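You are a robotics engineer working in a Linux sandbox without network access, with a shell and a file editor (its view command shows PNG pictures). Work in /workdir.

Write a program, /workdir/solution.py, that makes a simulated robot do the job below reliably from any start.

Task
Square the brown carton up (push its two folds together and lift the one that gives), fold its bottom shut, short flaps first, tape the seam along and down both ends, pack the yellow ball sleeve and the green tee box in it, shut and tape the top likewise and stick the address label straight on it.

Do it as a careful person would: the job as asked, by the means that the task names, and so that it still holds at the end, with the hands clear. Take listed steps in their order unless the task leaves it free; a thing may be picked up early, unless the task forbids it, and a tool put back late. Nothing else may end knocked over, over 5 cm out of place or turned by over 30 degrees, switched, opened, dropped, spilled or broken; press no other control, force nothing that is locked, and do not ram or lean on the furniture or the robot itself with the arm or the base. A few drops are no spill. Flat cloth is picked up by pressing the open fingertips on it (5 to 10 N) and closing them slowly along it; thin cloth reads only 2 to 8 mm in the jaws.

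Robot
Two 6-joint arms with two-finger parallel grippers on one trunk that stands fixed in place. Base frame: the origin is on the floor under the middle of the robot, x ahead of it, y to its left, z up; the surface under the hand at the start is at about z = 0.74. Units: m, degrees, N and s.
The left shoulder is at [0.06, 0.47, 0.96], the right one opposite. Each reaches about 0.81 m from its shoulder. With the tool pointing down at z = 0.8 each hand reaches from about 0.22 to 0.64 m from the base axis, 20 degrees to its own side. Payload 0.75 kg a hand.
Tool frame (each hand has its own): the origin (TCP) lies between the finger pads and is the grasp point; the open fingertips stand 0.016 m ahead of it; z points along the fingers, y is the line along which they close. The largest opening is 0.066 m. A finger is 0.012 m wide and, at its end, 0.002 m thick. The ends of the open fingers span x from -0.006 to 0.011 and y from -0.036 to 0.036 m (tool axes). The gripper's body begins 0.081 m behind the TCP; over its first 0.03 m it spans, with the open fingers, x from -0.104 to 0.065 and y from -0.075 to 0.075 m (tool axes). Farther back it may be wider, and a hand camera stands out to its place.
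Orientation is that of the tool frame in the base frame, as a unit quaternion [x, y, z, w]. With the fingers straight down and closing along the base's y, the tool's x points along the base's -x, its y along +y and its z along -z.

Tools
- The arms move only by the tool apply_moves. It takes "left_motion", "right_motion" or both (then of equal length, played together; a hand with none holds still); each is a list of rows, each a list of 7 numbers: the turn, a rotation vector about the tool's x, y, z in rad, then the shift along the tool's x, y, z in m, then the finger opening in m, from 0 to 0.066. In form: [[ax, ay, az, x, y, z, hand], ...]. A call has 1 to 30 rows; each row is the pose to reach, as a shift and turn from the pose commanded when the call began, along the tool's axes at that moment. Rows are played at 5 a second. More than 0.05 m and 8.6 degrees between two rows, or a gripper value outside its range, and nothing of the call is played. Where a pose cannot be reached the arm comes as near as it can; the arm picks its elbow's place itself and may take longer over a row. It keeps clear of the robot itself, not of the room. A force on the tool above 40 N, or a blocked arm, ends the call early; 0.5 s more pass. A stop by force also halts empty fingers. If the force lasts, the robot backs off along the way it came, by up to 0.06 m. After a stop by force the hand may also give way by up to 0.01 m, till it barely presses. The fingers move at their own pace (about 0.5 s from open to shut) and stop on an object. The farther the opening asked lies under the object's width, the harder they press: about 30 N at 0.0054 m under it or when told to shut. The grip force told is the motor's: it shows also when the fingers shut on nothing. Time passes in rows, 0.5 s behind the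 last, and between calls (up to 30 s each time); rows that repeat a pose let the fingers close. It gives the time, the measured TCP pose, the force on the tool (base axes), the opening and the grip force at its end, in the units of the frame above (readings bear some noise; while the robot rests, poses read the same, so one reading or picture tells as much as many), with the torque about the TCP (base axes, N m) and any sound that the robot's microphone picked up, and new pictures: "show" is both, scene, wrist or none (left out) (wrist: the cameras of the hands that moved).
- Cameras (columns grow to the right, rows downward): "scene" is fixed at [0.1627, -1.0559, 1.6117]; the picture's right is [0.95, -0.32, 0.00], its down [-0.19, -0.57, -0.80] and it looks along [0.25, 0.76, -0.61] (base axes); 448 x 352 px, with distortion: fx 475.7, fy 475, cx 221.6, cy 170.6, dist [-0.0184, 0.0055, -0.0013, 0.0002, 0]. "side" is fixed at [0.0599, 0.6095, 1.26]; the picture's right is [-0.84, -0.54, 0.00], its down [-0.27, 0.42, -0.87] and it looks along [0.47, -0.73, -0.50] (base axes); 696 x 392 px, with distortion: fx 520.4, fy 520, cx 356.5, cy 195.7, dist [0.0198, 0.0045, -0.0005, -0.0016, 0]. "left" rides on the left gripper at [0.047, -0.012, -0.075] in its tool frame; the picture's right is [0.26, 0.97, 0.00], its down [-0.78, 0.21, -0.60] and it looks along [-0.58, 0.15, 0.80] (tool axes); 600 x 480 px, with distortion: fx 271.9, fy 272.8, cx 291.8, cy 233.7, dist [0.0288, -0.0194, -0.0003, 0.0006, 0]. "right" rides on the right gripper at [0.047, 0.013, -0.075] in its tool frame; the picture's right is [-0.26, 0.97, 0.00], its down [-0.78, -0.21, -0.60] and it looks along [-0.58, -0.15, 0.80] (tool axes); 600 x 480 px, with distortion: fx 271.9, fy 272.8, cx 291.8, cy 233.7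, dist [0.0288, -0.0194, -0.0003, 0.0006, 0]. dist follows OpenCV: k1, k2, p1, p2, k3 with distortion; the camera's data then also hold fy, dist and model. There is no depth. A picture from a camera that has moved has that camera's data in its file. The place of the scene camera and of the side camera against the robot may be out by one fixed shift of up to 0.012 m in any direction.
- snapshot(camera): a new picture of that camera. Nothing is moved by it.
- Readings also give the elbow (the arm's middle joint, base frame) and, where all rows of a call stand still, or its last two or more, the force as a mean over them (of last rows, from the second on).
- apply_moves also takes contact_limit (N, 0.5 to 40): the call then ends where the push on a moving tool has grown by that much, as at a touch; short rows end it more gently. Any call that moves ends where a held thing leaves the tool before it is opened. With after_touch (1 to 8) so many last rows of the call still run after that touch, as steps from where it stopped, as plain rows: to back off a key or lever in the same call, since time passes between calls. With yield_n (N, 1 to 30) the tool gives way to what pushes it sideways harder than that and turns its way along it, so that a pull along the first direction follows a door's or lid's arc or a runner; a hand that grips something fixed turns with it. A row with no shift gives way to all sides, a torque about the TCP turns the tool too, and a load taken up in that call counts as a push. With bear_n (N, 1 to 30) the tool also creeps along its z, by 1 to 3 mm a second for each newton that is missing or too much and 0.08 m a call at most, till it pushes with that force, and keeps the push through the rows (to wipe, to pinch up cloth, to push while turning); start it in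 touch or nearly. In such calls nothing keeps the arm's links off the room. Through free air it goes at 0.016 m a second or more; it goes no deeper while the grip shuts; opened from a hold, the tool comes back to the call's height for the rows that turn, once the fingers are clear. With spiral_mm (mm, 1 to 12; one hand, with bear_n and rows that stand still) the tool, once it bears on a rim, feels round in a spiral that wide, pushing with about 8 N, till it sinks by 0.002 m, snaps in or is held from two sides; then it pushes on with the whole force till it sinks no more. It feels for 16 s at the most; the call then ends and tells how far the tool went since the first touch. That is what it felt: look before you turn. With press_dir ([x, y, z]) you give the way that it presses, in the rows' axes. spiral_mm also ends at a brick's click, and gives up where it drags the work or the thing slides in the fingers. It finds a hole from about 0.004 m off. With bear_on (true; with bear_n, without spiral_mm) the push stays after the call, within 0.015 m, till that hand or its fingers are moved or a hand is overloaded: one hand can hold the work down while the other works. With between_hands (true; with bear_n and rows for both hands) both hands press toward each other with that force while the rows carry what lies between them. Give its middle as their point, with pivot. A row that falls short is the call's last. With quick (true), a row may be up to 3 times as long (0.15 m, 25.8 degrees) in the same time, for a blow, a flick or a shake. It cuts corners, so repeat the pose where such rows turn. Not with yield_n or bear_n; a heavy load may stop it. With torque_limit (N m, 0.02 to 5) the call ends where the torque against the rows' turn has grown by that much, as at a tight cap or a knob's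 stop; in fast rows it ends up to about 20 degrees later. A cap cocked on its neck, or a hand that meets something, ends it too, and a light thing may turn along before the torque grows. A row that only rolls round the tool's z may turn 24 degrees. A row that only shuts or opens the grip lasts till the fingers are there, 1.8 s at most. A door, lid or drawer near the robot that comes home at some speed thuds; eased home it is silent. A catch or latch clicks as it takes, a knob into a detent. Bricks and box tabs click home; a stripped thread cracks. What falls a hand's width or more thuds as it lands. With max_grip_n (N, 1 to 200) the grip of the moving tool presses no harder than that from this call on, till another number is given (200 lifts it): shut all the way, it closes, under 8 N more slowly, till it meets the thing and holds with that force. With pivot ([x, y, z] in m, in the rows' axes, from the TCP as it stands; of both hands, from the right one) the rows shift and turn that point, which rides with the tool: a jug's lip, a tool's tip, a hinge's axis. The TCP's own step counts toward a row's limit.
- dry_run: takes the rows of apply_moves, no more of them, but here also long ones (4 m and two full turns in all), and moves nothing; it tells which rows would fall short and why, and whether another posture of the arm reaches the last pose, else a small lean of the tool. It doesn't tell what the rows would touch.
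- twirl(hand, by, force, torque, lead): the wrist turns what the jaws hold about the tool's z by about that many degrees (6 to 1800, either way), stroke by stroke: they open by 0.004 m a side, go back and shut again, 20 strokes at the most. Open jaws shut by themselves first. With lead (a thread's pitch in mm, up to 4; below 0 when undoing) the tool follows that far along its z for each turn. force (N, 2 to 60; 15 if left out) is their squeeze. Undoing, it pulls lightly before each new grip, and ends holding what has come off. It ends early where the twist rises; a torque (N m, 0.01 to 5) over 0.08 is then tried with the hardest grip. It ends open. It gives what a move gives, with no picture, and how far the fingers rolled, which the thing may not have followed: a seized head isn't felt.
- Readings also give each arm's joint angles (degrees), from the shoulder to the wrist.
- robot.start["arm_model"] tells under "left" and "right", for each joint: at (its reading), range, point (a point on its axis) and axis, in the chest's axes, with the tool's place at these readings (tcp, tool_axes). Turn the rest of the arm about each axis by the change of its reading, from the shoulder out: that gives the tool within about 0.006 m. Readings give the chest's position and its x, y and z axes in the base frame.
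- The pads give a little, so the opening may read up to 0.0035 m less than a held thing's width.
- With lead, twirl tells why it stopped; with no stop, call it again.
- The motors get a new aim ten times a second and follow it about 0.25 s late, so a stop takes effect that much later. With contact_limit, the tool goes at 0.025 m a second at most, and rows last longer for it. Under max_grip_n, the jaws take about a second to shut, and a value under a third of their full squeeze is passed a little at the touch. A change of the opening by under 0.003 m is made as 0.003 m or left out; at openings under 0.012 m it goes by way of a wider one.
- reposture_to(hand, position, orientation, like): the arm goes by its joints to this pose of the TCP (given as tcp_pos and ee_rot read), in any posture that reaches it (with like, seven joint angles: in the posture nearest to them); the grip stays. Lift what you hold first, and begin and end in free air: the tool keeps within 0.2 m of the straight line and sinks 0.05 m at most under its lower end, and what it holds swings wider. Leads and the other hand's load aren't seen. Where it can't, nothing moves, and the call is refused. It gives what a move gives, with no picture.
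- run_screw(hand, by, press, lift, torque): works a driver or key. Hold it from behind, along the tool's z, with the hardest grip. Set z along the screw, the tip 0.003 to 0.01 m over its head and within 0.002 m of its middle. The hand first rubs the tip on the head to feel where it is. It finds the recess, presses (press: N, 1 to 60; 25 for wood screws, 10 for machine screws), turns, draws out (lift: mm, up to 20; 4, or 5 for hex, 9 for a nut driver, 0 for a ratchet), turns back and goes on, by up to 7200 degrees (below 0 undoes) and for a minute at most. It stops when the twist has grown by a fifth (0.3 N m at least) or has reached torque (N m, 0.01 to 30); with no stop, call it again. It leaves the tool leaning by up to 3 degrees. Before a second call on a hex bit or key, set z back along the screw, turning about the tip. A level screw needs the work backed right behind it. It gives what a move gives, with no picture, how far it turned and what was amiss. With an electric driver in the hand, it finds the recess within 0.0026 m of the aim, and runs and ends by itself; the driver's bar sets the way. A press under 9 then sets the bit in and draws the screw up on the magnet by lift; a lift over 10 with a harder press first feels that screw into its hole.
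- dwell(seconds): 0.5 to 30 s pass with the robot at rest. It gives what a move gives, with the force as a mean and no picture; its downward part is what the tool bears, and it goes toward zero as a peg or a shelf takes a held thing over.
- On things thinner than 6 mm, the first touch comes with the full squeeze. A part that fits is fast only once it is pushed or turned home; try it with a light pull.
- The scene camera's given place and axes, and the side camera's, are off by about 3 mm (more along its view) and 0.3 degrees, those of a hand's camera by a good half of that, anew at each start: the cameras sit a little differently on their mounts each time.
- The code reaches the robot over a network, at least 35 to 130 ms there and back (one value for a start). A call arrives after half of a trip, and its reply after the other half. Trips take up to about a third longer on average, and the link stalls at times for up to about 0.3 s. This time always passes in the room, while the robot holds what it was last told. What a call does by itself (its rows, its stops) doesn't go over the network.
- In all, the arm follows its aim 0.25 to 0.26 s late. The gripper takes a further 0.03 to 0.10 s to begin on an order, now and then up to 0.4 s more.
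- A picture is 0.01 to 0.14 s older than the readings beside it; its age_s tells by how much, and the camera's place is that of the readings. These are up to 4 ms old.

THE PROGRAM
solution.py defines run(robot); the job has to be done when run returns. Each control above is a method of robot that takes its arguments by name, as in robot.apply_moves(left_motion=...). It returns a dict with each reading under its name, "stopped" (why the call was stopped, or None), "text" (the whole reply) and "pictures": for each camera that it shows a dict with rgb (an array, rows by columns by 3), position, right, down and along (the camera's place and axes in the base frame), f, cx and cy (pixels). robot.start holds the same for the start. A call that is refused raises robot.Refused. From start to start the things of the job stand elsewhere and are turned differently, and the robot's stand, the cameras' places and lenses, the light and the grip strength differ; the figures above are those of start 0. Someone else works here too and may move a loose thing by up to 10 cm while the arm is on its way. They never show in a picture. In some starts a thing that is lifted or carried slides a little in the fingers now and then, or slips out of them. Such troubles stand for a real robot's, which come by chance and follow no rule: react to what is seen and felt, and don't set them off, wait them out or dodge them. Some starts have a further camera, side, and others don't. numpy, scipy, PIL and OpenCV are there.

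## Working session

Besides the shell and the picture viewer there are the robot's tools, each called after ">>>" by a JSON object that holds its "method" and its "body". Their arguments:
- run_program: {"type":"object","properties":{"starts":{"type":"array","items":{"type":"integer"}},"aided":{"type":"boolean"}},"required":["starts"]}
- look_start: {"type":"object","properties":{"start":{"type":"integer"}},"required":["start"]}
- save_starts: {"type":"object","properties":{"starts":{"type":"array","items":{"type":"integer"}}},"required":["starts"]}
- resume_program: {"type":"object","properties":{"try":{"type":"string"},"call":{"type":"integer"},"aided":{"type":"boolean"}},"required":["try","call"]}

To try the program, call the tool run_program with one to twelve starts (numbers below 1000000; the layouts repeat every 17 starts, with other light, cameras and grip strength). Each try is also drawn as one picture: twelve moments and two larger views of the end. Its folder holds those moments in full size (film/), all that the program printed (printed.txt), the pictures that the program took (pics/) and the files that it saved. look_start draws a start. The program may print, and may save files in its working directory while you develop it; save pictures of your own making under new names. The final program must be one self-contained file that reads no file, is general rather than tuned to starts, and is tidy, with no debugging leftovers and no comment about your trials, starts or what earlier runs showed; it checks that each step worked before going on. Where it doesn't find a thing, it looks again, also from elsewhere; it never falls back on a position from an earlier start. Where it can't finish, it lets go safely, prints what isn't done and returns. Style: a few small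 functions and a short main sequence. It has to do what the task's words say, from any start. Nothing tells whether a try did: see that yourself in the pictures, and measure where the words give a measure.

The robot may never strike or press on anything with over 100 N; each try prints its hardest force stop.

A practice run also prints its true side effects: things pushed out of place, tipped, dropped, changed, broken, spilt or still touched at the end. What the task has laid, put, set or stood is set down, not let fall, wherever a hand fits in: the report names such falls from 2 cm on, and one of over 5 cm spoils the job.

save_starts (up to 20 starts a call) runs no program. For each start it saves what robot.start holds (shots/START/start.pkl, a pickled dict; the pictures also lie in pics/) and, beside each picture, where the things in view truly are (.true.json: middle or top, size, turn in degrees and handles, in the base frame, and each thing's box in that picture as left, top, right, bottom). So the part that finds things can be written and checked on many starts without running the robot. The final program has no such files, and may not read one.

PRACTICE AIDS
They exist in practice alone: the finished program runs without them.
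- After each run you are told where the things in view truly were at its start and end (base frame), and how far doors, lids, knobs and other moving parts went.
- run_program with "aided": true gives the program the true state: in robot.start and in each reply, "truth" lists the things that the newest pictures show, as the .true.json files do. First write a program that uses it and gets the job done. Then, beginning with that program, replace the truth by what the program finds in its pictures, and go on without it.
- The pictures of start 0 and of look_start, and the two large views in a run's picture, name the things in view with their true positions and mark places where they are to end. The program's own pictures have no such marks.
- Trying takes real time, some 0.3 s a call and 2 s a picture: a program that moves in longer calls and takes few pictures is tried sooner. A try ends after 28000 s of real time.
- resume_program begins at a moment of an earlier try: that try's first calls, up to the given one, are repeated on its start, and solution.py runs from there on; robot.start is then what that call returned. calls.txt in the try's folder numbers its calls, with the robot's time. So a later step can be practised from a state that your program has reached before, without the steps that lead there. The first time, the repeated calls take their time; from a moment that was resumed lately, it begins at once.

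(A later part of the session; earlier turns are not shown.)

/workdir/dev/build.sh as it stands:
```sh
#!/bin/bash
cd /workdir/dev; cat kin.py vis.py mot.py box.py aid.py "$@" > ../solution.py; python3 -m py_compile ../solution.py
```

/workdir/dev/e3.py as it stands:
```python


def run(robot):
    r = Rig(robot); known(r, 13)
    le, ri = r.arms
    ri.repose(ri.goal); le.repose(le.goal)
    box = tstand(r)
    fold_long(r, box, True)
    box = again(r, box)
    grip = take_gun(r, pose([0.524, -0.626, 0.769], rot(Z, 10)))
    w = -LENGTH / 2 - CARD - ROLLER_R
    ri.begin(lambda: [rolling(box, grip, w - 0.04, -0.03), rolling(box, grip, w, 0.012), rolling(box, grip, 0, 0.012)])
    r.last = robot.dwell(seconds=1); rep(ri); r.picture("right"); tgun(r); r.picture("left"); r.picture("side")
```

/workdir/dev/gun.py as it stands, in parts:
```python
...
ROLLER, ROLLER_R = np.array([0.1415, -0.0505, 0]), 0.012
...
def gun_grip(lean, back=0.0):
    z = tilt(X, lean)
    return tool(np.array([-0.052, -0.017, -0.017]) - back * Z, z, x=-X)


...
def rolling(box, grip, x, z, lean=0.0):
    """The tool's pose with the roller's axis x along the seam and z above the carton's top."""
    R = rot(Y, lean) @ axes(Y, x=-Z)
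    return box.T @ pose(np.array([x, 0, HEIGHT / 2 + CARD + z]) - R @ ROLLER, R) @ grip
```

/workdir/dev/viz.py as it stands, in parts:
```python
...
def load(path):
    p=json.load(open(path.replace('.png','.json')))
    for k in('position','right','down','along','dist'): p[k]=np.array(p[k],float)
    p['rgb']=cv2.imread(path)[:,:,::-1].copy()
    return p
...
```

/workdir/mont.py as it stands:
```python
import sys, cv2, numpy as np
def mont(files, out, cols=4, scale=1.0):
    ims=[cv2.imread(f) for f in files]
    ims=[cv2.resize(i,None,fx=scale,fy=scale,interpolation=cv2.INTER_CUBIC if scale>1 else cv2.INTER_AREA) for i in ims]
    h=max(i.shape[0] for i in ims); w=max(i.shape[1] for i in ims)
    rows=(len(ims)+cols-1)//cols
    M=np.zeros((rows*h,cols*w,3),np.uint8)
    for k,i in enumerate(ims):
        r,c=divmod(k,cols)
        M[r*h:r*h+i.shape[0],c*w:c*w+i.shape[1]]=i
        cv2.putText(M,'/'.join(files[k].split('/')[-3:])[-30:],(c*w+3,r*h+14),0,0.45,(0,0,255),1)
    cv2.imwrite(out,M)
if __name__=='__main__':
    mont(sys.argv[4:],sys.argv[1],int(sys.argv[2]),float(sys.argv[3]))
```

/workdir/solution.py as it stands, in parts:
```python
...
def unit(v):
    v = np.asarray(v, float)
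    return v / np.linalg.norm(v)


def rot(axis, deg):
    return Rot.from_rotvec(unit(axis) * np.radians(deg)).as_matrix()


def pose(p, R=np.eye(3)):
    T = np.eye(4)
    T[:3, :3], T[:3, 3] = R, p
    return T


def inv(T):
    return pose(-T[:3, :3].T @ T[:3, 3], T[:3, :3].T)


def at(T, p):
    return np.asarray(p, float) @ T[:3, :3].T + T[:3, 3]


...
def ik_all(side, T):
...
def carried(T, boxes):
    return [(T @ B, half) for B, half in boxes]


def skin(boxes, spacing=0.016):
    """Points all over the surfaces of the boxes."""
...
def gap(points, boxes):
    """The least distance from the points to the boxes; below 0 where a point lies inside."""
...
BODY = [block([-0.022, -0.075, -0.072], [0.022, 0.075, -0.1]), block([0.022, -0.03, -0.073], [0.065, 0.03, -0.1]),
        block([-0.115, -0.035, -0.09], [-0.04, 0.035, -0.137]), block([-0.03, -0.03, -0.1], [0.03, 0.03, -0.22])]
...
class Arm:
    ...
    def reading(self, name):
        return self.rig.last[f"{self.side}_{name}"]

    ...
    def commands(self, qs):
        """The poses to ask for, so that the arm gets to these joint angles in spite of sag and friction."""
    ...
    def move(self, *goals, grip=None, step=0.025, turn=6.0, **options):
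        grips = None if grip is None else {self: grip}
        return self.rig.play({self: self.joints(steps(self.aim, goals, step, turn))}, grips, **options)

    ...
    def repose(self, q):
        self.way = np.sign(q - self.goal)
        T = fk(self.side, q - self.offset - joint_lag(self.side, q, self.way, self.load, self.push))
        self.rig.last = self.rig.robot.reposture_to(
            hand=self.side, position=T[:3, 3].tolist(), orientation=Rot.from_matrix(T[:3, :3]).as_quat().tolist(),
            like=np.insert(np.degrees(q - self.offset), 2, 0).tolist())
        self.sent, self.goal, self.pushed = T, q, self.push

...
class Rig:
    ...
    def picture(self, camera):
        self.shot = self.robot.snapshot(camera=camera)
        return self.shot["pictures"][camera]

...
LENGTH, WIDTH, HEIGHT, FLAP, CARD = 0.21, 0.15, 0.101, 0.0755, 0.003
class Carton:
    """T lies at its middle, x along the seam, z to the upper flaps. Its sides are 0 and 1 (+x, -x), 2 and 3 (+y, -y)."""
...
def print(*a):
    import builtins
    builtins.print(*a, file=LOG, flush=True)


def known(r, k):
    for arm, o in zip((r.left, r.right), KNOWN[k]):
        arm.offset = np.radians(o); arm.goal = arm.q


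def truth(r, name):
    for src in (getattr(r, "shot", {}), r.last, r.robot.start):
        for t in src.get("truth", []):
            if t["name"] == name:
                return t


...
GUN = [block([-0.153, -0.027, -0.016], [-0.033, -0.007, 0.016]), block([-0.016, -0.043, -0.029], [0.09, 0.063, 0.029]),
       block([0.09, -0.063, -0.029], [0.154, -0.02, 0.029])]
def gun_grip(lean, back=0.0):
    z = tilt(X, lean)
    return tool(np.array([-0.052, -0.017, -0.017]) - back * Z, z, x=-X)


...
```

```bash
cd /workdir/dev; cat hack.py standup.py; cat vis.py; cat mock.py; cat ../last.sh
```

```text
SEEN = {}


def park(r, name, to):
    a = r.left
    r.picture('scene'); t = truth(r, name)
    d = heading(t["yaw"])
    c = np.array(t["centre"])
    if d @ (c - SHOULDER[a.side]) < 0: d = -d
    for k in (0, 10, 20, 30):
        T = pose([c[0], c[1], 0.762], axes(tilt(c * [1, 1, 0] - SHOULDER[a.side] * [1, 1, 0], k), x=-d))
        T = pose([c[0], c[1], 0.762], axes(tilt(d, k), x=-d))
        q = ik(a.side, moved(T, 0.1 * Z), a.q)
        if q is not None and q[2] > 0.5: break
    a.goto(moved(T, 0.1 * Z)); a.move(T, grip=OPEN); rep(a)
    a.jaws(0, max_grip_n=15); rep(a); a.shift(0.1 * Z)
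    T2 = pose([to[0], to[1], T[2, 3] + 0.002], T[:3, :3])
    a.move(moved(T2, 0.1 * Z)); a.move(T2); a.jaws(OPEN, max_grip_n=200); a.shift(0.12 * Z)


def drag(r, d):
    a = r.right
    B = tcarton(r)
    T = tool(at(B, [-0.075, -0.065, 0]), -Z, x=-X)
    a.goto(moved(T, 0.1 * Z)); a.move(moved(T, 0.01 * Z)); a.move(moved(T, -0.002 * Z), step=0.005); rep(a, "press")
    a.shift(d, step=0.01, bear_n=10); print(r.last["text"].splitlines()[-2:]); rep(a, "dragged"); a.shift(0.1 * Z); tstate(r)


def look(r, tag=""):
    r.picture("side"); SEEN.update({t["name"]: t for t in r.last.get("truth", []) + r.shot["truth"]}); r.last["truth"] = list(SEEN.values()); tstate(r, tag)


def wall(r):
    return [t["now"] for t in r.last["truth"] if t["name"] in ("brown carton left wall", "brown carton right wall")][0]


def stop_left(r, B):
    L, H = B[:3, 0], B[:3, 2]
    return tool(at(B, [0.105, -0.075, 0]) + 0.001 * L - 0.003 * Z, tilt(-L, 45), H)


def fold_at(B, th):
    t = np.radians(th)
    return at(B, [-0.105 - 0.15 * np.cos(t), -0.075 + 0.15 * np.sin(t), 0])


def open_up(r):
    le, ri = r.left, r.right
    look(r); B = tcarton(r)
    L = B[:3, 0]
    TL = stop_left(r, B)
    TR = lambda th: tool(fold_at(B, th) - 0.005 * L + 0.001 * Z, tilt(L, 38), -L)
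    le.goto(moved(TL, 0.12 * Z)); ri.goto(moved(TR(0), 0.12 * Z)); le.jaws(0)
    r.both((moved(TL, 0.02 * Z + 0.012 * L), moved(TR(0), 0.02 * Z - 0.012 * L)))
    r.both((moved(TL, 0.012 * L), moved(TR(0), -0.012 * L)), step=0.005)
    r.both((TL, TR(0)), step=0.005)
    le.push, ri.push = -22 * L, 22 * L
    r.play({le: [le.goal] * 5, ri: [ri.goal] * 5}); tstate(r); rep(le); rep(ri)
    ri.move(*[TR(th) for th in (3, 6, 10, 20)], step=0.005); tstate(r, 20); rep(ri)
    for th, f in ((40, 12), (60, 10), (75, 10), (88, 6)):
        d = unit(at(B, [0.105, -0.075, 0]) - fold_at(B, th) - 0.05 * Z)
        le.push, ri.push = -f * L * (d @ L), f * d
        r.both((TL, TR(th)), step=0.01); tstate(r, th)
    rep(le); rep(ri)
    B = tcarton(r); L, H = B[:3, 0], B[:3, 2]
    le.push, ri.push = np.zeros(3), 2 * L - 11 * Z
    r.play({le: [le.goal] * 3, ri: [ri.goal] * 3}); tstate(r, "held"); rep(ri)
    le.shift(0.02 * L + 0.01 * Z, step=0.005)
    top = tool(fold_at(B, wall(r)) + 0.16 * L + 0.003 * Z, tilt(-L, 35), L)
    le.shift(0.03 * L + 0.1 * Z); le.goto(moved(top, 0.06 * Z + 0.03 * L)); le.jaws(OPEN); le.move(moved(top, 0.012 * Z))
    le.push = -10 * Z; le.move(moved(top, 0.003 * Z), step=0.003); tstate(r, "left on top"); rep(le)
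    ri.push = np.zeros(3); ri.shift(0.015 * Z, step=0.005); tstate(r, "right off")


def bend(r, top, hold, first=False):
    le, ri = r.left, r.right
    B = tcarton(r); th0 = wall(r)
    L, H = B[:3, 0], B[:3, 2]
    TR = lambda th: tool(fold_at(B, th) + 0.04 * L + 0.005 * Z, tilt(L, 20), -L)
    ri.move(moved(TR(th0), 0.012 * Z))
    ri.push = -10 * Z; ri.move(TR(th0), step=0.003); tstate(r, "right on top"); rep(ri)
    if first:
        le.push = np.zeros(3); le.shift(0.02 * Z, step=0.005); le.shift(0.15 * L + 0.06 * Z); tstate(r, "left off")
    for th in list(range(int(th0) + 10, top, 10)) + [top]:
        ri.push = 1 * L - (10 if th < 105 else 6 if th < 115 else 3) * Z
        ri.move(TR(th), step=0.01); tstate(r, th)
    rep(ri); r.picture("side")
    if hold: robot_wait(r, hold)
    ri.push = np.zeros(3)
    ri.move(*[TR(th) for th in range(top, 79, -5)], step=0.01); tstate(r, "back")
    ri.shift(0.03 * Z); look(r, "released")


def robot_wait(r, s):
    r.last = r.robot.dwell(seconds=s)


def flip(r, B, goal, th=90.0):
    """Take the carton at B by its end walls and set it down at goal."""
    le, ri = r.arms
    u = unit(B[2, :3] + goal[2, :3])
    flip_x = 1.0 if B[1, 0] > 0 else -1.0
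    g = np.radians(30)
    G = [tool(s * 0.1110 * X, -s * X * np.cos(g) - u * np.sin(g), -u) for s in (flip_x, -flip_x)]
    hold = lambda T, out=0.0: [T @ moved(Gk, s * out * X) for Gk, s in zip(G, (flip_x, -flip_x))]
    sh = moved(B, -0.075 / np.tan(np.radians(th)) * B[:3, 0])
    high = [pose(np.r_[T[:2, 3], 0.93], T[:3, :3]) for T in (sh, goal)]
    path = [moved(sh, 0.08 * Z), sh] + high + [goal]
    for k, arm in enumerate(r.arms):
        arm.goto(hold(path[0], 0.04)[k], *[hold(T)[k] for T in steps(path[0], path[1:], 0.1, 15)]); arm.jaws(OPEN)
    r.both(hold(sh, 0.04)); r.both(hold(sh, 0.003), step=0.01)
    d = flip_x * B[:3, 0]
    le.push, ri.push = -9 * d, 9 * d
    r.both(hold(sh, 0.001), hold(sh, 0.0), hold(sh, 0.0)); rep(le); rep(ri); tstate(r, "gripped")
    for T in steps(sh, [high[0]], 0.03):
        r.both(hold(T), step=0.015); tstate(r, "lift"); rep(le); rep(ri); r.picture("side")
    for T in steps(high[0], [high[1]], 0.05, 15):
        r.both(hold(T)); tstate(r, "turn"); rep(le); rep(ri)
    pass; tstate(r, "turned"); rep(le); rep(ri); r.picture("side")
    r.both(hold(moved(goal, 0.002 * Z)), step=0.01); tstate(r, "down")
    le.push = ri.push = np.zeros(3)
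    r.both(hold(moved(goal, 0.002 * Z), 0.03), step=0.005); r.both(hold(moved(goal, 0.15 * Z), 0.06)); look(r, "let go")


def stand(x, y, up=-1, flaps=True, yaw=90):
    return pose([x, y, TABLE + (0.1257 if flaps else 0.0535)], axes(up * Z, x=heading(yaw)))


def best_goto(arm, make):
    """make(k) gives a path for k = +-1; go to the start of the easier one."""
    cs = [posture(arm.side, make(k))[0] for k in (1, -1)]
    k = 1 if cs[0] <= cs[1] else -1
    arm.goto(*make(k))
    return k


def stand_up(r, B, th, goal):
    a = r.right
    edge = np.array([-0.15 / np.tan(np.radians(th)), 0.15 * np.sin(np.radians(th)) - 0.0735, -0.1255])
    def hand(T, pitch, depth=0.028, psi=20, k=1):
        z = rot(X, pitch) @ rot(Y, psi) @ Z
        return T @ tool(edge + depth * z, z, y=k * rot(X, pitch) @ Y)
    up = lambda T, h: pose(np.r_[T[:2, 3], h], T[:3, :3])
    best = None
    for k in (1, -1):
        path = [hand(B, 15, -0.04, k=k), hand(B, 15, k=k), hand(up(blend(B, goal, 0.4), 0.93), 0, k=k), hand(up(goal, 0.91), 0, k=k), hand(goal, 0, k=k)]
        c, q = posture(a.side, path); print(k, c, q is not None and np.degrees(q).round())
        if best is None or c < best[0]: best = c, path
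    path = best[1]
    a.goto(moved(path[0], 0.06 * Z), *path); a.jaws(0.04); a.move(path[0]); r.picture("right"); a.move(path[1], step=0.015); rep(a); look(r, "at flap")
    a.jaws(0); rep(a); look(r, "gripped")
    for T in path[2:]:
        a.move(T, step=0.012, turn=4); rep(a); look(r); print(tcarton(r).round(3)[:3])
    a.jaws(0.03); a.shift(0.06 * Z); look(r, "let go"); print(tcarton(r).round(3)[:3])




class View:
    """A picture with its camera; `pivot` is the point that a hand camera's pose error turns about."""

    def __init__(self, pic, tcp=None, width=OPEN):
        self.rgb = np.asarray(pic["rgb"])
        self.T = pose(pic["position"], axes(pic["along"], x=pic["right"]))
        self.f = np.array([pic["f"], pic.get("fy", pic["f"])])
        self.c = np.array([pic["cx"], pic["cy"]])
        self.dist = np.array(pic.get("dist", np.zeros(5)), float)
        self.tcp = tcp
        self.free = np.ones(self.rgb.shape[:2], np.uint8)
        if tcp is not None:
            for sign in (1, -1):
                uv = self.project(at(tcp, finger_hull(sign, width)))
                cv2.fillConvexPoly(self.free, cv2.convexHull(uv.astype(np.int32)), 0)
            self.free = cv2.erode(self.free, np.ones((13, 13), np.uint8))
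        im = cv2.GaussianBlur(self.rgb.astype(np.float32), (0, 0), 0.9) + 6
        self.log = np.log(im)
        self.warm = self.log[..., 0] - self.log[..., 2]
        self.light = np.log(im.mean(-1))

    def camera(self, err=None):
        if err is None:
            return self.T
        p = (self.T if self.tcp is None else self.tcp)[:3, 3]
        R = Rot.from_rotvec(err[:3]).as_matrix()
        return pose(p - R @ p + err[3:], R) @ self.T

    def project(self, P, T=None):
        d = at(inv(self.T if T is None else T), P)
        z = np.maximum(d[..., 2], 0.004)
        x, y = d[..., 0] / z, d[..., 1] / z
        r2 = np.minimum(x * x + y * y, 2.2)
        k1, k2, p1, p2, _ = self.dist
        g = 1 + k1 * r2 + k2 * r2 * r2
        u, v = x * g + 2 * p1 * x * y + p2 * (r2 + 2 * x * x), y * g + p1 * (r2 + 2 * y * y) + 2 * p2 * x * y
        return np.stack([u, v], -1) * self.f + self.c

    def rays(self, uv, T=None):
        K = np.array([[self.f[0], 0, self.c[0]], [0, self.f[1], self.c[1]], [0, 0, 1]])
        n = cv2.undistortPoints(np.asarray(uv, float).reshape(-1, 1, 2), K, self.dist)[:, 0]
        return np.column_stack([n, np.ones(len(n))]) @ (self.T if T is None else T)[:3, :3].T

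    def on_plane(self, uv, z):
        d = self.rays(uv)
        return self.T[:3, 3] + d * ((z - self.T[2, 3]) / np.minimum(d[:, 2], -1e-3))[:, None]


def finger_hull(sign, width):
    section = [(0.016, -0.006, 0.009, 0.003), (-0.05, -0.028, 0.028, 0.026), (-0.07, -0.028, 0.028, 0.026)]
    return np.array([[x, sign * (width / 2 + y), z] for z, x0, x1, t in section for x in (x0, x1) for y in (0, t)])


def sample(image, uv, border=0):
    uv = np.asarray(uv, np.float32)
    flat = uv.reshape(-1, uv.shape[-2] if uv.ndim > 2 else 1, 2)
    out = cv2.remap(image, flat[..., 0], flat[..., 1], cv2.INTER_LINEAR, borderValue=border)
    return out.reshape(uv.shape[:-1] + image.shape[2:])


def first_hit(boxes, origin, dirs):
    """How far along each ray the nearest of the boxes (pose, half sizes) lies; inf where there is none."""
    best = np.full(len(dirs), np.inf)
    for T, half in boxes:
        o, d = at(inv(T), origin), dirs @ T[:3, :3]
        d = np.where(np.abs(d) < 1e-9, 1e-9, d)
        a, b = (-np.asarray(half) - o) / d, (np.asarray(half) - o) / d
        near, far = np.minimum(a, b).max(1), np.maximum(a, b).min(1)
        best = np.where((near < far) & (near > 0), np.minimum(best, near), best)
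    return best


def edge_points(boxes, spacing):
    owner, local, along = [], [], []
    for i, (_, half) in enumerate(boxes):
        for k in range(3):
            n = int(2 * half[k] / spacing)
            for a, b in ((1, 1), (1, -1), (-1, 1), (-1, -1)) if n > 1 else ():
                p = np.zeros((n, 3))
                p[:, k], p[:, (k + 1) % 3], p[:, (k + 2) % 3] = (2 * np.arange(n) + 1) / n - 1, a, b
                local.append(p)
                along.append(np.tile(np.eye(3)[k], (n, 1)))
                owner += [i] * n
    return np.array(owner), np.vstack(local), np.vstack(along)


def place(boxes, owner, local):
    Ts, halves = np.array([b[0] for b in boxes])[owner], np.array([b[1] for b in boxes])[owner]
    return np.einsum("nij,nj->ni", Ts[:, :3, :3], local * halves) + Ts[:, :3, 3]


def outline(view, cam, boxes, spacing, hide=()):
    """Sample points on the outline of the boxes in a picture, with their outward normals."""
    owner, local, along = edge_points(boxes, spacing)
    P = place(boxes, owner, local)
    uv = view.project(P, cam)
    t = view.project(place(boxes, owner, local + 0.01 * along), cam) - uv
    n = np.column_stack([t[:, 1], -t[:, 0]]) / (np.linalg.norm(t, axis=1)[:, None] + 1e-9)
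    ok = (sample(view.free, uv) > 0) & (at(inv(cam), P)[:, 2] > 0.02)
    if not ok.any():
        return owner[ok], local[ok], uv[ok], n[ok]
    owner, local, uv, n, P = owner[ok], local[ok], uv[ok], n[ok], P[ok]
    plus, minus = (np.isfinite(first_hit(boxes, cam[:3, 3], view.rays(uv + k * n, cam))) for k in (0.4, -0.4))
    n = np.where(plus[:, None], -n, n)
    ok = (plus != minus) & ~np.isfinite(first_hit(boxes, cam[:3, 3], view.rays(uv + 4 * n, cam)))
    ok &= first_hit(hide, cam[:3, 3], P - cam[:3, 3]) > 1
    return owner[ok], local[ok], uv[ok], n[ok]


def seek_edges(view, image, uv, n, reach, least):
    """Along each normal, where the image falls most clearly; gives the offsets and which of them count."""
    steps = np.arange(-reach - 2, reach + 2.1)
    line = uv[:, None] + steps[None, :, None] * n[:, None]
    side = np.column_stack([n[:, 1], -n[:, 0]])[:, None]
    v = sum(sample(image, line + k * side) for k in (-1.5, 0, 1.5)) / 3
    seen = sample(view.free, line) > 0
    g = (v[:, :-2] - v[:, 2:]) * (seen[:, :-2] & seen[:, 2:])
    k = 1 + np.argmax((np.minimum(g, 3 * least) + 0.3 * g)[:, 1:-1] * np.exp(-0.5 * (steps[2:-2] / reach) ** 2), 1)
    rows = np.arange(len(k))
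    for _ in range(2):
        k = np.clip(k + (g[rows, k + 1] > g[rows, k]) - (g[rows, k - 1] > g[rows, k]) * 1, 1, g.shape[1] - 2)
    a, b, c = g[rows, k - 1], g[rows, k], g[rows, k + 1]
    return steps[k + 1] + np.clip(0.5 * (c - a) / np.maximum(2 * b - a - c, 1e-6), -0.5, 0.5), b > least


def fit(model, x0, spread, views, feature, errs=None, reaches=(24, 16, 10, 6, 4, 3, 3), spacing=0.006, least=0.04, hide=()):
    """Fit model(x), a list of boxes, to its outline in the views; each view's own pose error is fitted along."""
    m = len(x0)
    errs = errs or [np.r_[[0.05] * 3, [0.004] * 3] if v.tcp is not None else np.r_[[0.004] * 3, [0.006] * 3] for v in views]
    start, spread = np.r_[x0, np.zeros(6 * len(views))], np.r_[spread, np.concatenate(errs)]
    x = start.copy()
    for reach in reaches:
        found, total = [], 0
        for i, v in enumerate(views):
            owner, local, uv, n = outline(v, v.camera(x[m + 6 * i:m + 6 * i + 6]), model(x[:m]), spacing, hide)
            total += len(uv)
            if len(uv):
                d, ok = seek_edges(v, feature(v), uv, n, reach, least)
                found.append((i, owner[ok], local[ok], (uv + d[:, None] * n)[ok], n[ok]))

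        def misses(x):
            boxes = model(x[:m])
            return np.concatenate([np.zeros(0)] + [
                ((views[i].project(place(boxes, o, l), views[i].camera(x[m + 6 * i:m + 6 * i + 6])) - uv) * n).sum(1)
                for i, o, l, uv, n in found if len(o)])

        for _ in range(3):
            e = misses(x)
            J = np.column_stack([(misses(x + 1e-2 * spread * u) - e) / 1e-2 for u in np.eye(len(x))])
            w = 0.25 / (1 + (e / max(0.8, reach / 4)) ** 2) ** 2
            H = J.T @ (w[:, None] * J) + np.eye(len(x))
            x = x - spread * np.linalg.solve(H, J.T @ (w * e) + (x - start) / spread)
    good = int((np.abs(misses(x)) < 1.5).sum())
    return x[:m], x[m:].reshape(-1, 6), good, total
"""Kinematics-only stand-in: python3 mock.py <start.pkl>; runs ../solution.py to catch errors."""
import sys, pickle, copy, os, numpy as np
from scipy.spatial.transform import Rotation as Rot
src = open('/workdir/solution.py').read()
st = eval(open(sys.argv[1] + '/begin.txt').read()); st['pictures'] = pickle.load(open('/workdir/shots/13/start.pkl', 'rb'))['pictures']
os.makedirs('/tmp/mock', exist_ok=True); os.chdir('/tmp/mock')
G = {}; exec(compile(src, 'solution.py', 'exec'), G)
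class R:
    mock = True
    class Refused(Exception): pass
    def __init__(s): s.start = st; s.s = dict(st); s.s['stopped'] = None; s.s['text'] = ''; s.n = 0
    def T(s, h): return G['pose'](s.s[h + '_tcp_pos'], Rot.from_quat(s.s[h + '_ee_rot']).as_matrix())
    def put(s, h, T, near):
        q = G['ik'](h, T, np.radians(np.delete(near, 2)))
        if q is None: print('MOCK: unreachable', h, T[:3, 3]); return
        s.s[h + '_tcp_pos'] = T[:3, 3].tolist(); s.s[h + '_ee_rot'] = Rot.from_matrix(T[:3, :3]).as_quat().tolist(); s.s[h + '_joint angles'] = np.insert(np.degrees(q), 2, 0).tolist()
    def out(s, dt): s.s['time'] += dt; s.n += 1; return dict(s.s)
    def apply_moves(s, **k):
        for h in ('left', 'right'):
            if h + '_motion' in k:
                T0 = s.T(h); n = len(k[h + '_motion'])
                for w in k[h + '_motion']:
                    s.put(h, T0 @ G['pose'](w[3:6], Rot.from_rotvec(w[:3]).as_matrix()), s.s[h + '_joint angles']); s.s[h + '_width'] = max(w[6], 0.003)
        return s.out(0.5 + n / 5)
    def reposture_to(s, hand, position, orientation, like): s.put(hand, G['pose'](position, Rot.from_quat(orientation).as_matrix()), like); return s.out(2)
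    def snapshot(s, camera): return dict(pictures={camera: st['pictures'].get(camera) or next(iter(st['pictures'].values()), None)}, truth=st.get('truth'))
    def dwell(s, seconds): return s.out(seconds)
r = R()
try: G['run'](r); print('MOCK ok', r.n, 'calls', round(r.s['time'] - st['time']), 's')
except Exception:
    import traceback; print(''.join(traceback.format_exc().splitlines(True)[-9:])); print(''.join(open('log.txt').readlines()[-4:]))
#!/bin/bash
# usage: last.sh [pattern] [cols] [scale]  -> prints log of the newest run, montage of pics in v/a.png
cd /workdir; d=$(ls -d runs/* | sort | tail -1); echo $d
grep -v "^travel" $d/log.txt 2>/dev/null | cut -c1-220 | tail -${N:-70}; tail -8 $d/printed.txt | cut -c1-200
f=$(ls $d/pics/*.png | grep -v /000_ | grep -E "${1:-.}"); [ -n "$f" ] && python3 mont.py v/a.png ${2:-3} ${3:-0.8} $f
```

```bash
cd /workdir/dev; cat > /tmp/t.py <<'E'
import os; os.chdir('/tmp/mock')
exec(open('/workdir/solution.py').read())
G = pose([0.524, -0.626, 0.769], rot(Z, 10))
for lean in (0,15,30):
    T = G @ gun_grip(lean)
    import builtins
    builtins.print(lean, [round(gap(skin(carried(T,[b])), carried(G,GUN))*1000) for b in BODY], [np.degrees(q).round() for q in ik_all('right',T)])
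E
python3 /tmp/t.py; cat /tmp/mock/log.txt | tail
```

```text
0 [44, 56, 60, 70] [array([-24.,  37.,  94.,   0.,  49., -34.])]
15 [46, 36, 71, 71] [array([-28.,  32., 106.,  18.,  31., -52.]), array([ -28.,   32.,  106., -162.,  -31.,  128.])]
30 [32, 12, 79, 52] [array([ -33.,   30.,  116.,   63.,   22., -100.]), array([ -33.,   30.,  116., -117.,  -22.,   80.])]
```

```bash
cd /workdir/dev; sed -i 's/-0.017\]) - back \* Z, z, x=-X)/-0.017]) + back * Z, z, x=-X)/' gun.py; ./build.sh hack.py fold.py gun.py e3.py; python3 mock.py ../runs/040_start13; grep -v travel /tmp/mock/log.txt | grep choose
```

```text
MOCK ok 33 calls 59 s
choose right [90 -1] cost 0.10 room 57 [ 20.  18. 128. -73. -79.  32.]
choose left [45 -1] cost 2.10 room 2 [ 43.  45.  38.  34.  67. -52.]
choose right [] cost 0.09 room 12 [-33.  20. 115.  44.  29. -79.]
choose right [] cost 0.09 room 60 [  41.  -15.  119.  -60.   41. -104.]
```

>>> {"method": "resume_program", "body": {"try": "runs/040_start13", "call": 254, "aided": true}}

```text
start 13: the program ran to its end; ended at 441 s after 40 calls; force stops 0; side effects: mail carton back bottom is still touched; mail carton front bottom is still touched; mail gun is still touched; picture: runs/043_start13/film.png
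truly, at the start (base frame, m): brown carton middle [0.48, -0.225, 0.742], turned -90.0 degrees; yellow ball sleeve middle [0.494, 0.112, 0.763], turned -171.0 degrees; brown carton inside top [0.435, -0.225, 0.818], turned -90.0 degrees; green tee box middle [0.455, -0.009, 0.755], turned 73.0 degrees; address label middle [0.601, 0.03, 0.815], turned -90.0 degrees; brown carton back bottom flap middle [0.391, -0.375, 0.751], turned to 0.0 degrees (shut 90.0, open 0.0); brown carton front bottom flap middle [0.391, -0.225, 0.742], turned to 0.0 degrees (shut 90.0, open 0.0); brown carton left bottom flap middle [0.395, -0.195, 0.748], turned to 0.0 degrees (shut 90.0, open 0.0); brown carton right bottom flap middle [0.395, -0.405, 0.744], turned to -0.0 degrees (shut 90.0, open 0.0); brown carton back wall middle [0.48, -0.375, 0.751], turned to 178.0 degrees (shut 90.0, open 0.0); brown carton left wall middle [0.48, -0.195, 0.748], turned to 2.0 degrees (shut 90.0, open 0.0); brown carton right wall middle [0.48, -0.405, 0.744], turned to 2.0 degrees (shut 90.0, open 0.0); brown carton back top flap middle [0.569, -0.375, 0.751], turned to 0.0 degrees (shut 90.0, open 0.0); brown carton left top flap middle [0.565, -0.195, 0.748], turned to 0.0 degrees (shut 90.0, open 0.0); brown carton front top flap middle [0.569, -0.225, 0.742], turned to 0.0 degrees (shut 90.0, open 0.0); brown carton right top flap middle [0.565, -0.405, 0.744], turned to -0.0 degrees (shut 90.0, open 0.0)
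truly, at the end (base frame, m): brown carton middle [0.359, -0.097, 0.866], turned -89.0 degrees; yellow ball sleeve middle [0.479, 0.276, 0.763], turned -172.0 degrees; brown carton inside top [0.435, -0.096, 0.911], turned -89.0 degrees; green tee box middle [0.35, 0.292, 0.755], turned 73.0 degrees; address label middle [0.601, 0.03, 0.815], turned -90.0 degrees; brown carton left bottom flap middle [0.435, -0.027, 0.913], turned to 90.0 degrees (shut 90.0, open 0.0); brown carton front bottom flap middle [0.397, -0.097, 0.917], turned to 90.3 degrees (shut 90.0, open 0.0); brown carton back bottom flap middle [0.474, -0.095, 0.917], turned to 90.3 degrees (shut 90.0, open 0.0); brown carton left wall middle [0.434, 0.011, 0.866], turned to 90.1 degrees (shut 90.0, open 0.0); red tape gun middle [0.444, -0.31, 1.023], turned 1.0 degrees; brown carton right bottom flap middle [0.436, -0.165, 0.913], turned to 90.0 degrees (shut 90.0, open 0.0); brown carton left top flap middle [0.434, 0.01, 0.782], turned to 1.2 degrees (shut 90.0, open 0.0); brown carton right wall middle [0.437, -0.203, 0.866], turned to 90.1 degrees (shut 90.0, open 0.0); brown carton front top flap middle [0.359, -0.097, 0.778], turned to 0.9 degrees (shut 90.0, open 0.0); brown carton right top flap middle [0.437, -0.203, 0.782], turned to 0.0 degrees (shut 90.0, open 0.0); label feeder middle [0.636, 0.03, 0.777], turned -90.0 degrees
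truly, parts that move: brown carton back bottom flap turns from 90 (shut) to 0 (open) degrees: 0 at the start, 0 to 90.3 on the way, 90.3 at the end; brown carton front bottom flap turns from 90 (shut) to 0 (open) degrees: 0 at the start, 0 to 90.3 on the way, 90.3 at the end; brown carton left bottom flap turns from 90 (shut) to 0 (open) degrees: 0 at the start, 0 to 90 on the way, 90 at the end; brown carton right bottom flap turns from 90 (shut) to 0 (open) degrees: -0 at the start, -0 to 90 on the way, 90 at the end; brown carton back wall turns from 90 (shut) to 0 (open) degrees: 178 at the start, 89.8 to 178 on the way, 89.9 at the end; brown carton left wall turns from 90 (shut) to 0 (open) degrees: 2 at the start, 2 to 90.2 on the way, 90.1 at the end; brown carton right wall turns from 90 (shut) to 0 (open) degrees: 2 at the start, 2 to 90.2 on the way, 90.1 at the end; brown carton back top flap turns from 90 (shut) to 0 (open) degrees: 0 at the start, 0 to 1 on the way, 0.9 at the end
```

```bash
cd /workdir; ./last.sh . 4 0.6 | cut -c1-420
```

```text
runs/043_start13
 t=396 walls 87.6 87.6 | bot LRFB   82   88    0   36 | top    1    0    1    1 [0.354, -0.005, 0.866] -91.0 90
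choose right [90 -1] cost 0.10 room 57 [ 20.  17. 130. -72. -79.  32.]
gripped t=401 walls 87.5 87.5 | bot LRFB   82   88    1   36 | top    1    0    1    1 [0.354, -0.005, 0.866] -91.0 90
bent t=407 walls 90.1 90.1 | bot LRFB   89   89   74   28 | top    1    0    2    0 [0.361, -0.097, 0.866] -90.0 90
 r pos [ 0.42  -0.195  0.934] err [ 1. -1.  3.] [ 0. -1. -0.] F [-3. -1.  4.] w 0.0029 q [ 12.  31. 116. -80. -84. 108.]
 t=409 walls 90.1 90.1 | bot LRFB   88   88   60   28 | top    1    0    2    0 [0.36, -0.098, 0.867] -90.0 90
choose left [45 -1] cost 1.92 room 2 [ 43.  45.  38.  34.  67. -52.]
over t=415 walls 90.1 90.1 | bot LRFB   88   88   60   42 | top    1    0    2    0 [0.358, -0.097, 0.866] -89.0 90
half t=416 walls 90.1 90.1 | bot LRFB   88   88   60   61 | top    1    0    2    0 [0.358, -0.097, 0.866] -89.0 90
 l pos [ 0.438 -0.044  0.959] err [3. 2. 2.] [-0. -1.  0.] F [ 6. -4.  4.] w 0.0659 q [ 45.  39.  62.  40.  51. -63.]
right off t=419 walls 90.1 90.1 | bot LRFB   88   88   58   61 | top    1    0    2    0 [0.358, -0.097, 0.866] -89.0 90
pressed t=421 walls 90.1 90.1 | bot LRFB   90   90   90   90 | top    1    0    1    1 [0.359, -0.097, 0.866] -89.0 90
 l pos [ 0.436 -0.048  0.933] err [-1. -2.  1.] [-1.  0.  0.] F [ 0. -0. 16.] w 0.0659 q [ 45.  41.  64.  42.  49. -66.]
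 t=421 walls 90.1 90.1 | bot LRFB   90   90   90   90 | top    1    0    1    1 [0.359, -0.097, 0.866] -89.0 90
choose right [] cost 0.09 room 12 [-33.  20. 115.  44.  29. -79.]
 r pos [ 0.467 -0.652  0.766] err [-1.  1. -0.] [0. 0. 0.] F [-2.  1.  2.] w 0.0446 q [ -33.   30.  116.   63.   23. -100.]
 r pos [ 0.468 -0.654  0.766] err [-0. -1.  0.] [-0.  0. -0.] F [-2.  3.  3.] w 0.0218 q [-33.  30. 116.  63.  22. -99.]
 r pos [ 0.466 -0.654  0.882] err [-2. -1. -4.] [0. 0. 0.] F [ 1. -0. -8.] w 0.0218 q [-33.  14. 113.  35.  36. -69.]
gun expected [ 0.522 -0.626  0.884] [ 0.434 -0.66   0.885] [{'name': 'red tape gun', 'centre': [0.524, -0.626, 0.875], 'size': [0.307, 0.125, 0.058], 'yaw': 11.0, 'tilt': 9, 'foot_top_z': [0.824, 0.927], 'handles': [[0.4
choose right [] cost 0.09 room 59 [  41.  -14.  119.  -60.   40. -104.]
 r pos [ 0.441 -0.291  1.087] err [ 1. -1. -4.] [ 0.  1. -1.] F [ 4.  4. -3.] w 0.0218 q [  41.  -14.  119.  -60.   40. -103.]
gun expected [ 0.438 -0.308  1.027] [ 0.438 -0.291  1.12 ] [{'name': 'red tape gun', 'centre': [0.444, -0.31, 1.023], 'size': [0.307, 0.125, 0.058], 'yaw': 1.0, 'tilt': 97, 'foot_top_z': [0.867, 1.179], 'handles': [[0.43
```

View /workdir/v/a.png

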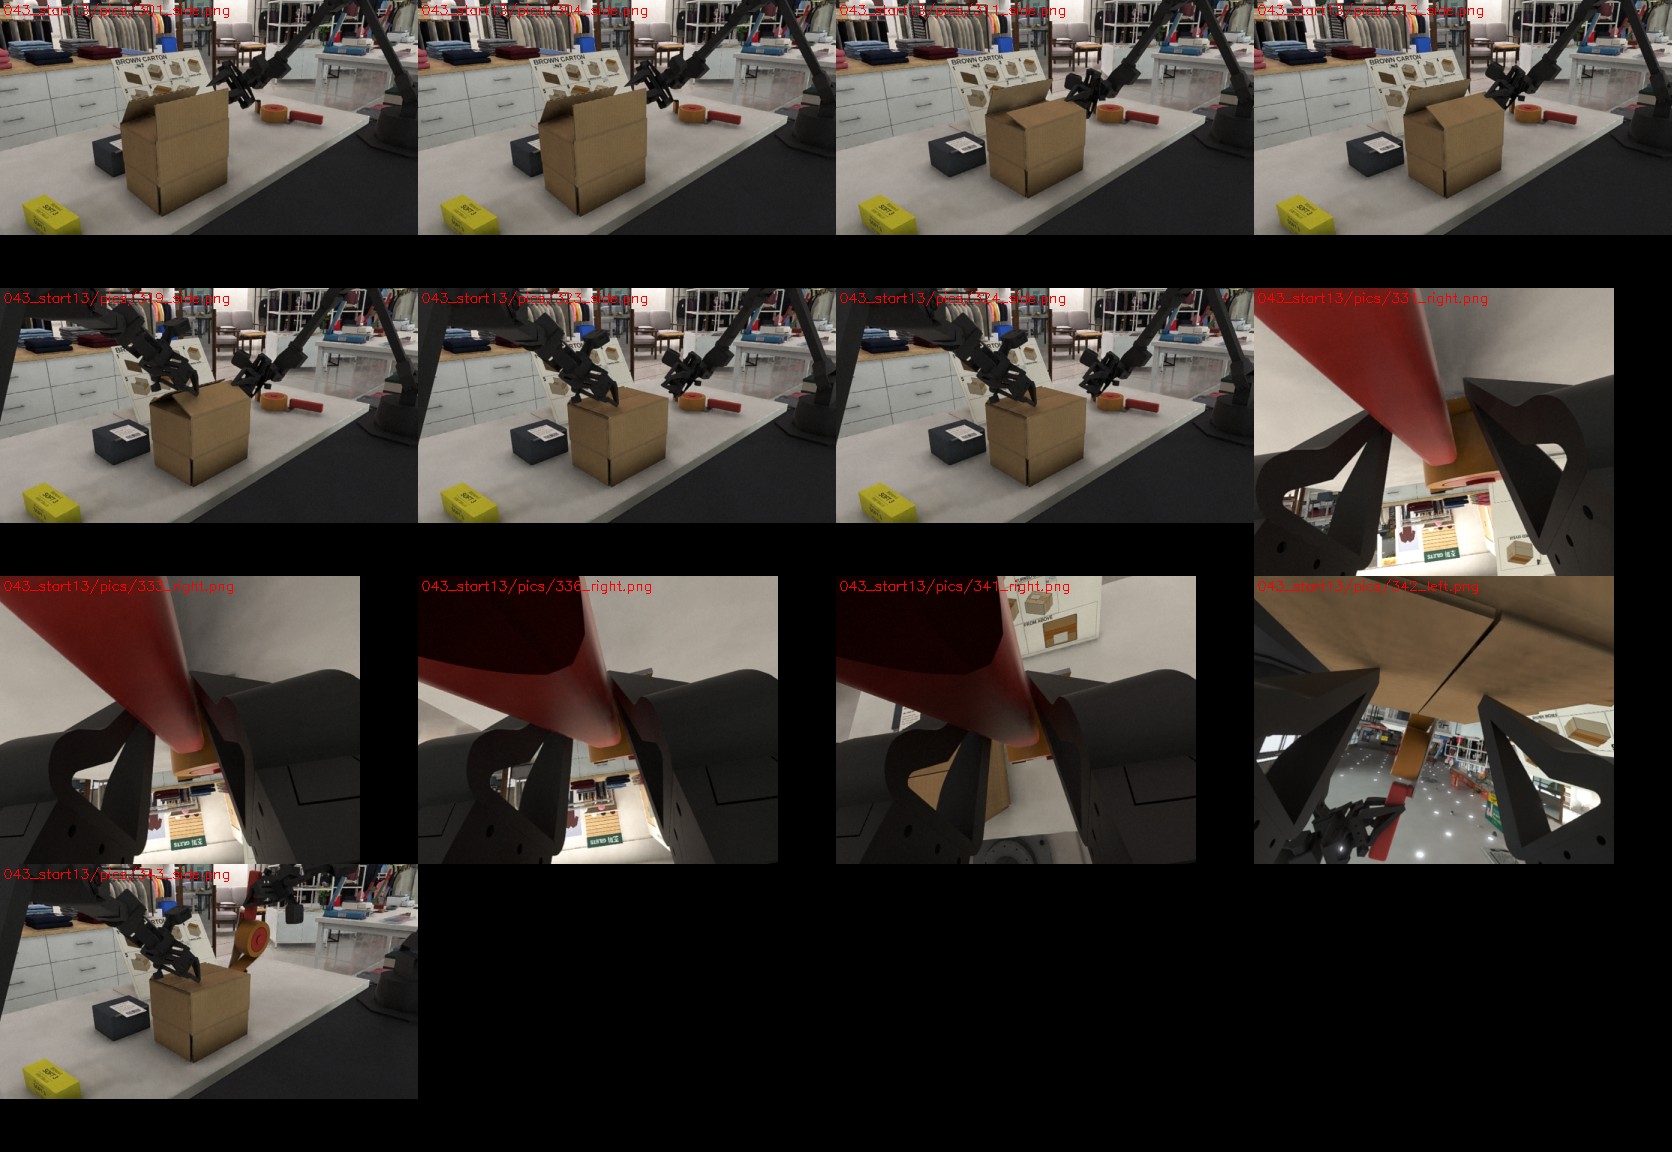

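```bash
cd /workdir; grep "gun expected" runs/043_start13/log.txt; tail -22 runs/043_start13/calls.txt | cut -c1-200; python3 - <<'E'
import pickle, numpy as np
np.set_printoptions(suppress=True, precision=2)
for d in pickle.load(open('/workdir/runs/043_start13/data.pkl','rb'))[-5:]: print(d['side'], d['F'], d['M'], np.degrees(d['qc']-d['q']))
E
python3 mont.py v/a.png 2 1.4 runs/043_start13/pics/342_left.png runs/043_start13/pics/343_side.png
```

```text
gun expected [ 0.522 -0.626  0.884] [ 0.434 -0.66   0.885] [{'name': 'red tape gun', 'centre': [0.524, -0.626, 0.875], 'size': [0.307, 0.125, 0.058], 'yaw': 11.0, 'tilt': 9, 'foot_top_z': [0.824, 0.927], 'handles': [[0.436, -0.66, 0.889]]}]
gun expected [ 0.438 -0.308  1.027] [ 0.438 -0.291  1.12 ] [{'name': 'red tape gun', 'centre': [0.444, -0.31, 1.023], 'size': [0.307, 0.125, 0.058], 'yaw': 1.0, 'tilt': 97, 'foot_top_z': [0.867, 1.179], 'handles': [[0.432, -0.293, 1.116]]}]
273 418.7 s apply_moves
274 420.7 s apply_moves
275 420.7 s snapshot
276 420.8 s snapshot
277 422.2 s reposture_to
278 423.6 s reposture_to
279 425.0 s reposture_to
280 426.4 s reposture_to
281 427.6 s apply_moves
282 429.6 s apply_moves
283 429.6 s snapshot
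284 430.8 s apply_moves
285 430.8 s snapshot
286 433.8 s apply_moves
287 435.3 s dwell
288 435.4 s snapshot
289 437.2 s reposture_to
290 438.9 s reposture_to
291 440.4 s dwell
292 440.5 s snapshot
293 440.5 s snapshot
294 440.6 s snapshot
left [ 0.1 -0.5 15.7] [-0.06  0.01 -0.04] [-0.07  1.24  1.07 -1.02  0.17  0.01]
right [-3.1  2.4  0.2] [-0.12 -0.03 -0.03] [-0.14 -0.32 -0.74 -0.13  0.08  0.14]
right [-1.6  0.8  1.7] [ 0.1  -0.04  0.08] [-0.14 -0.22 -0.33  0.52 -0.33 -0.33]
right [-1.5  2.6  2.8] [-0.19 -0.22 -0.18] [-0.14 -0.32 -0.23  0.72 -0.03 -0.73]
right [ 0.   0.5 -8. ] [-0.24  0.28 -0.1 ] [ 0.06 -2.36 -1.16  0.    0.19  0.68]
```

View /workdir/v/a.png

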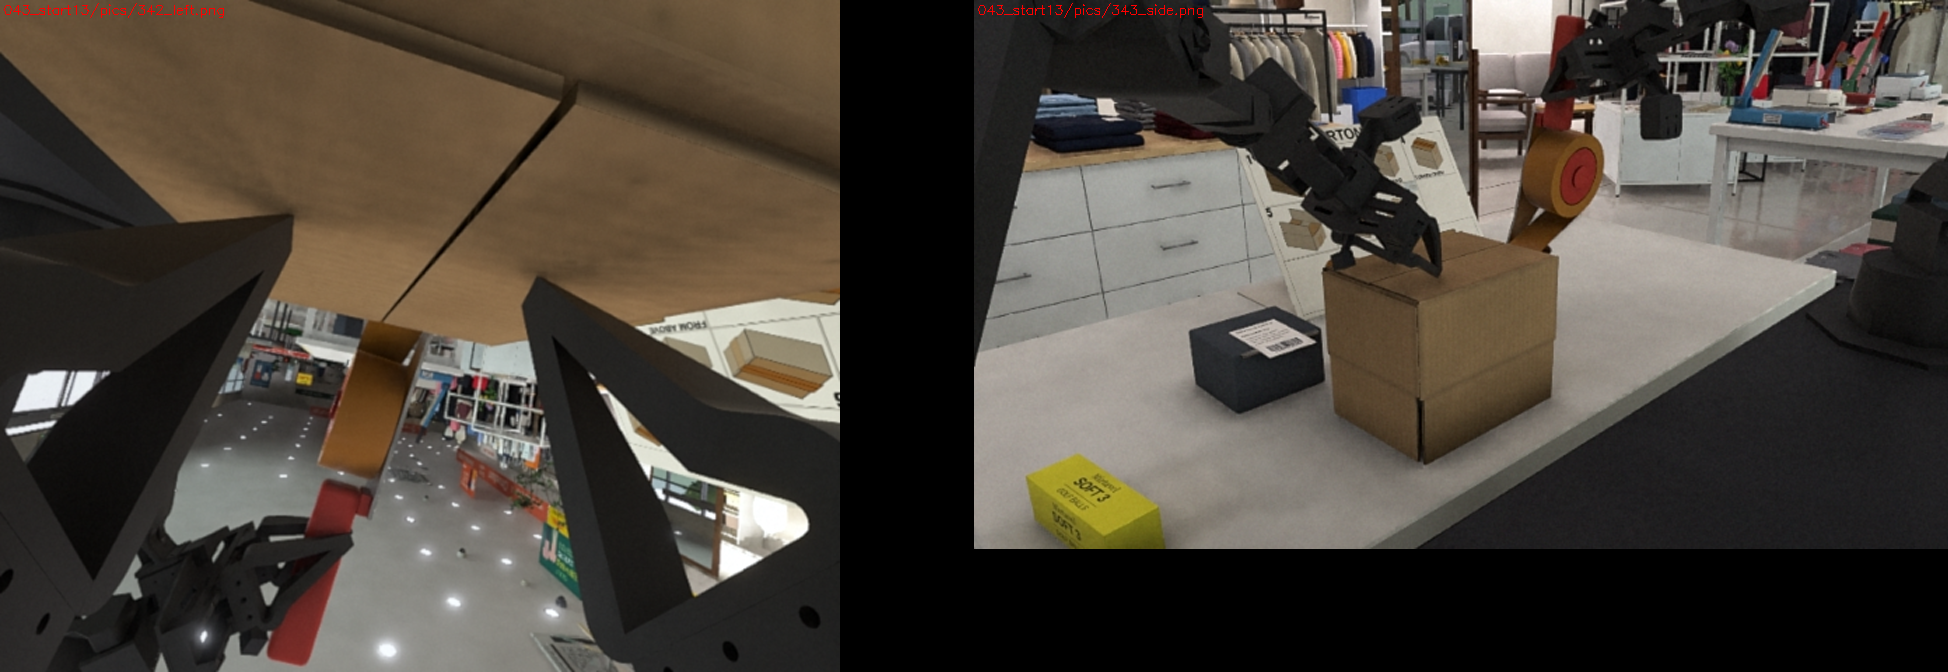

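```bash
cd /workdir/dev
cat >> gun.py <<'E'


def tgrip(r, tag=""):
    """The tool's pose in the gun's frame, from the truth."""
    t = truth(r, "red tape gun"); T = r.right.tcp
    c, h = np.array(t["centre"]), np.array(t["handles"][0])
    d = unit(c - h); y0 = T[:3, 1] * np.sign(T[:3, 1] @ -Y)
    y = unit(y0 - d * (y0 @ d)); n = np.cross(d, y)
    R = rot(n, -np.degrees(np.arctan2(17, 93))) @ np.column_stack([d, y, n])
    G = pose(c, R); g = inv(G) @ T
    print(tag, "roller", (at(G, ROLLER) * 1000).round(0), "grip", (g[:3, 3] * 1000).round(0), "z", g[:3, 2].round(2), "F", r.right.force.round(0),
          "M", np.round(r.right.reading("ft_torque"), 2), "w", r.right.width, "err", ((T - r.right.aim)[:3, 3] * 1000).round(0), truth(r, "brown carton")["centre"])
    return g
E
cat > e3.py <<'E'


def run(robot):
    r = Rig(robot); known(r, 13)
    le, ri = r.arms
    ri.load = 0.45; ri.grip = 0.0
    le.push = le.pushed = -16 * Z; le.sent = le.commands([le.q])[0][2]
    ri.repose(ri.goal)
    box = Carton(pose([0.435, -0.096, 0.866], rot(Z, 91)))
    r.picture("scene"); grip = tgrip(r)
    w = -LENGTH / 2 - CARD - ROLLER_R
    P = lambda x, z, lean=0: rolling(box, grip, x, z, lean)
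    def go(tag, *T, pic=(), **o):
        ri.move(*T, step=0.005, **o); r.picture("scene"); tgrip(r, tag)
        for p in pic: r.picture(p)
    go("pre", P(w - 0.015, -0.045))
    grip = tgrip(r)
    go("near", P(w - 0.003, -0.045))
    ri.push = 3 * Y
    go("touch", P(w, -0.045), P(w, -0.045))
    go("up", P(w, -0.025))
    go("up", P(w, 0))
    ri.push = 2 * Y - 2 * Z
    go("corner", P(w + 0.0035, 0.0085), pic=["left"])
    ri.push = 1 * Y - 4 * Z
    go("top", P(w + 0.012, 0.012))
    go("top", P(w + 0.04, 0.012), pic=["left"])
    go("top", P(w + 0.09, 0.012), pic=["left", "side"])
    print([t["name"] for t in r.shot["truth"]])
E
./build.sh hack.py fold.py gun.py e3.py; python3 -c "import ast;ast.parse(open('../solution.py').read())"
```

```text
(no output)
```

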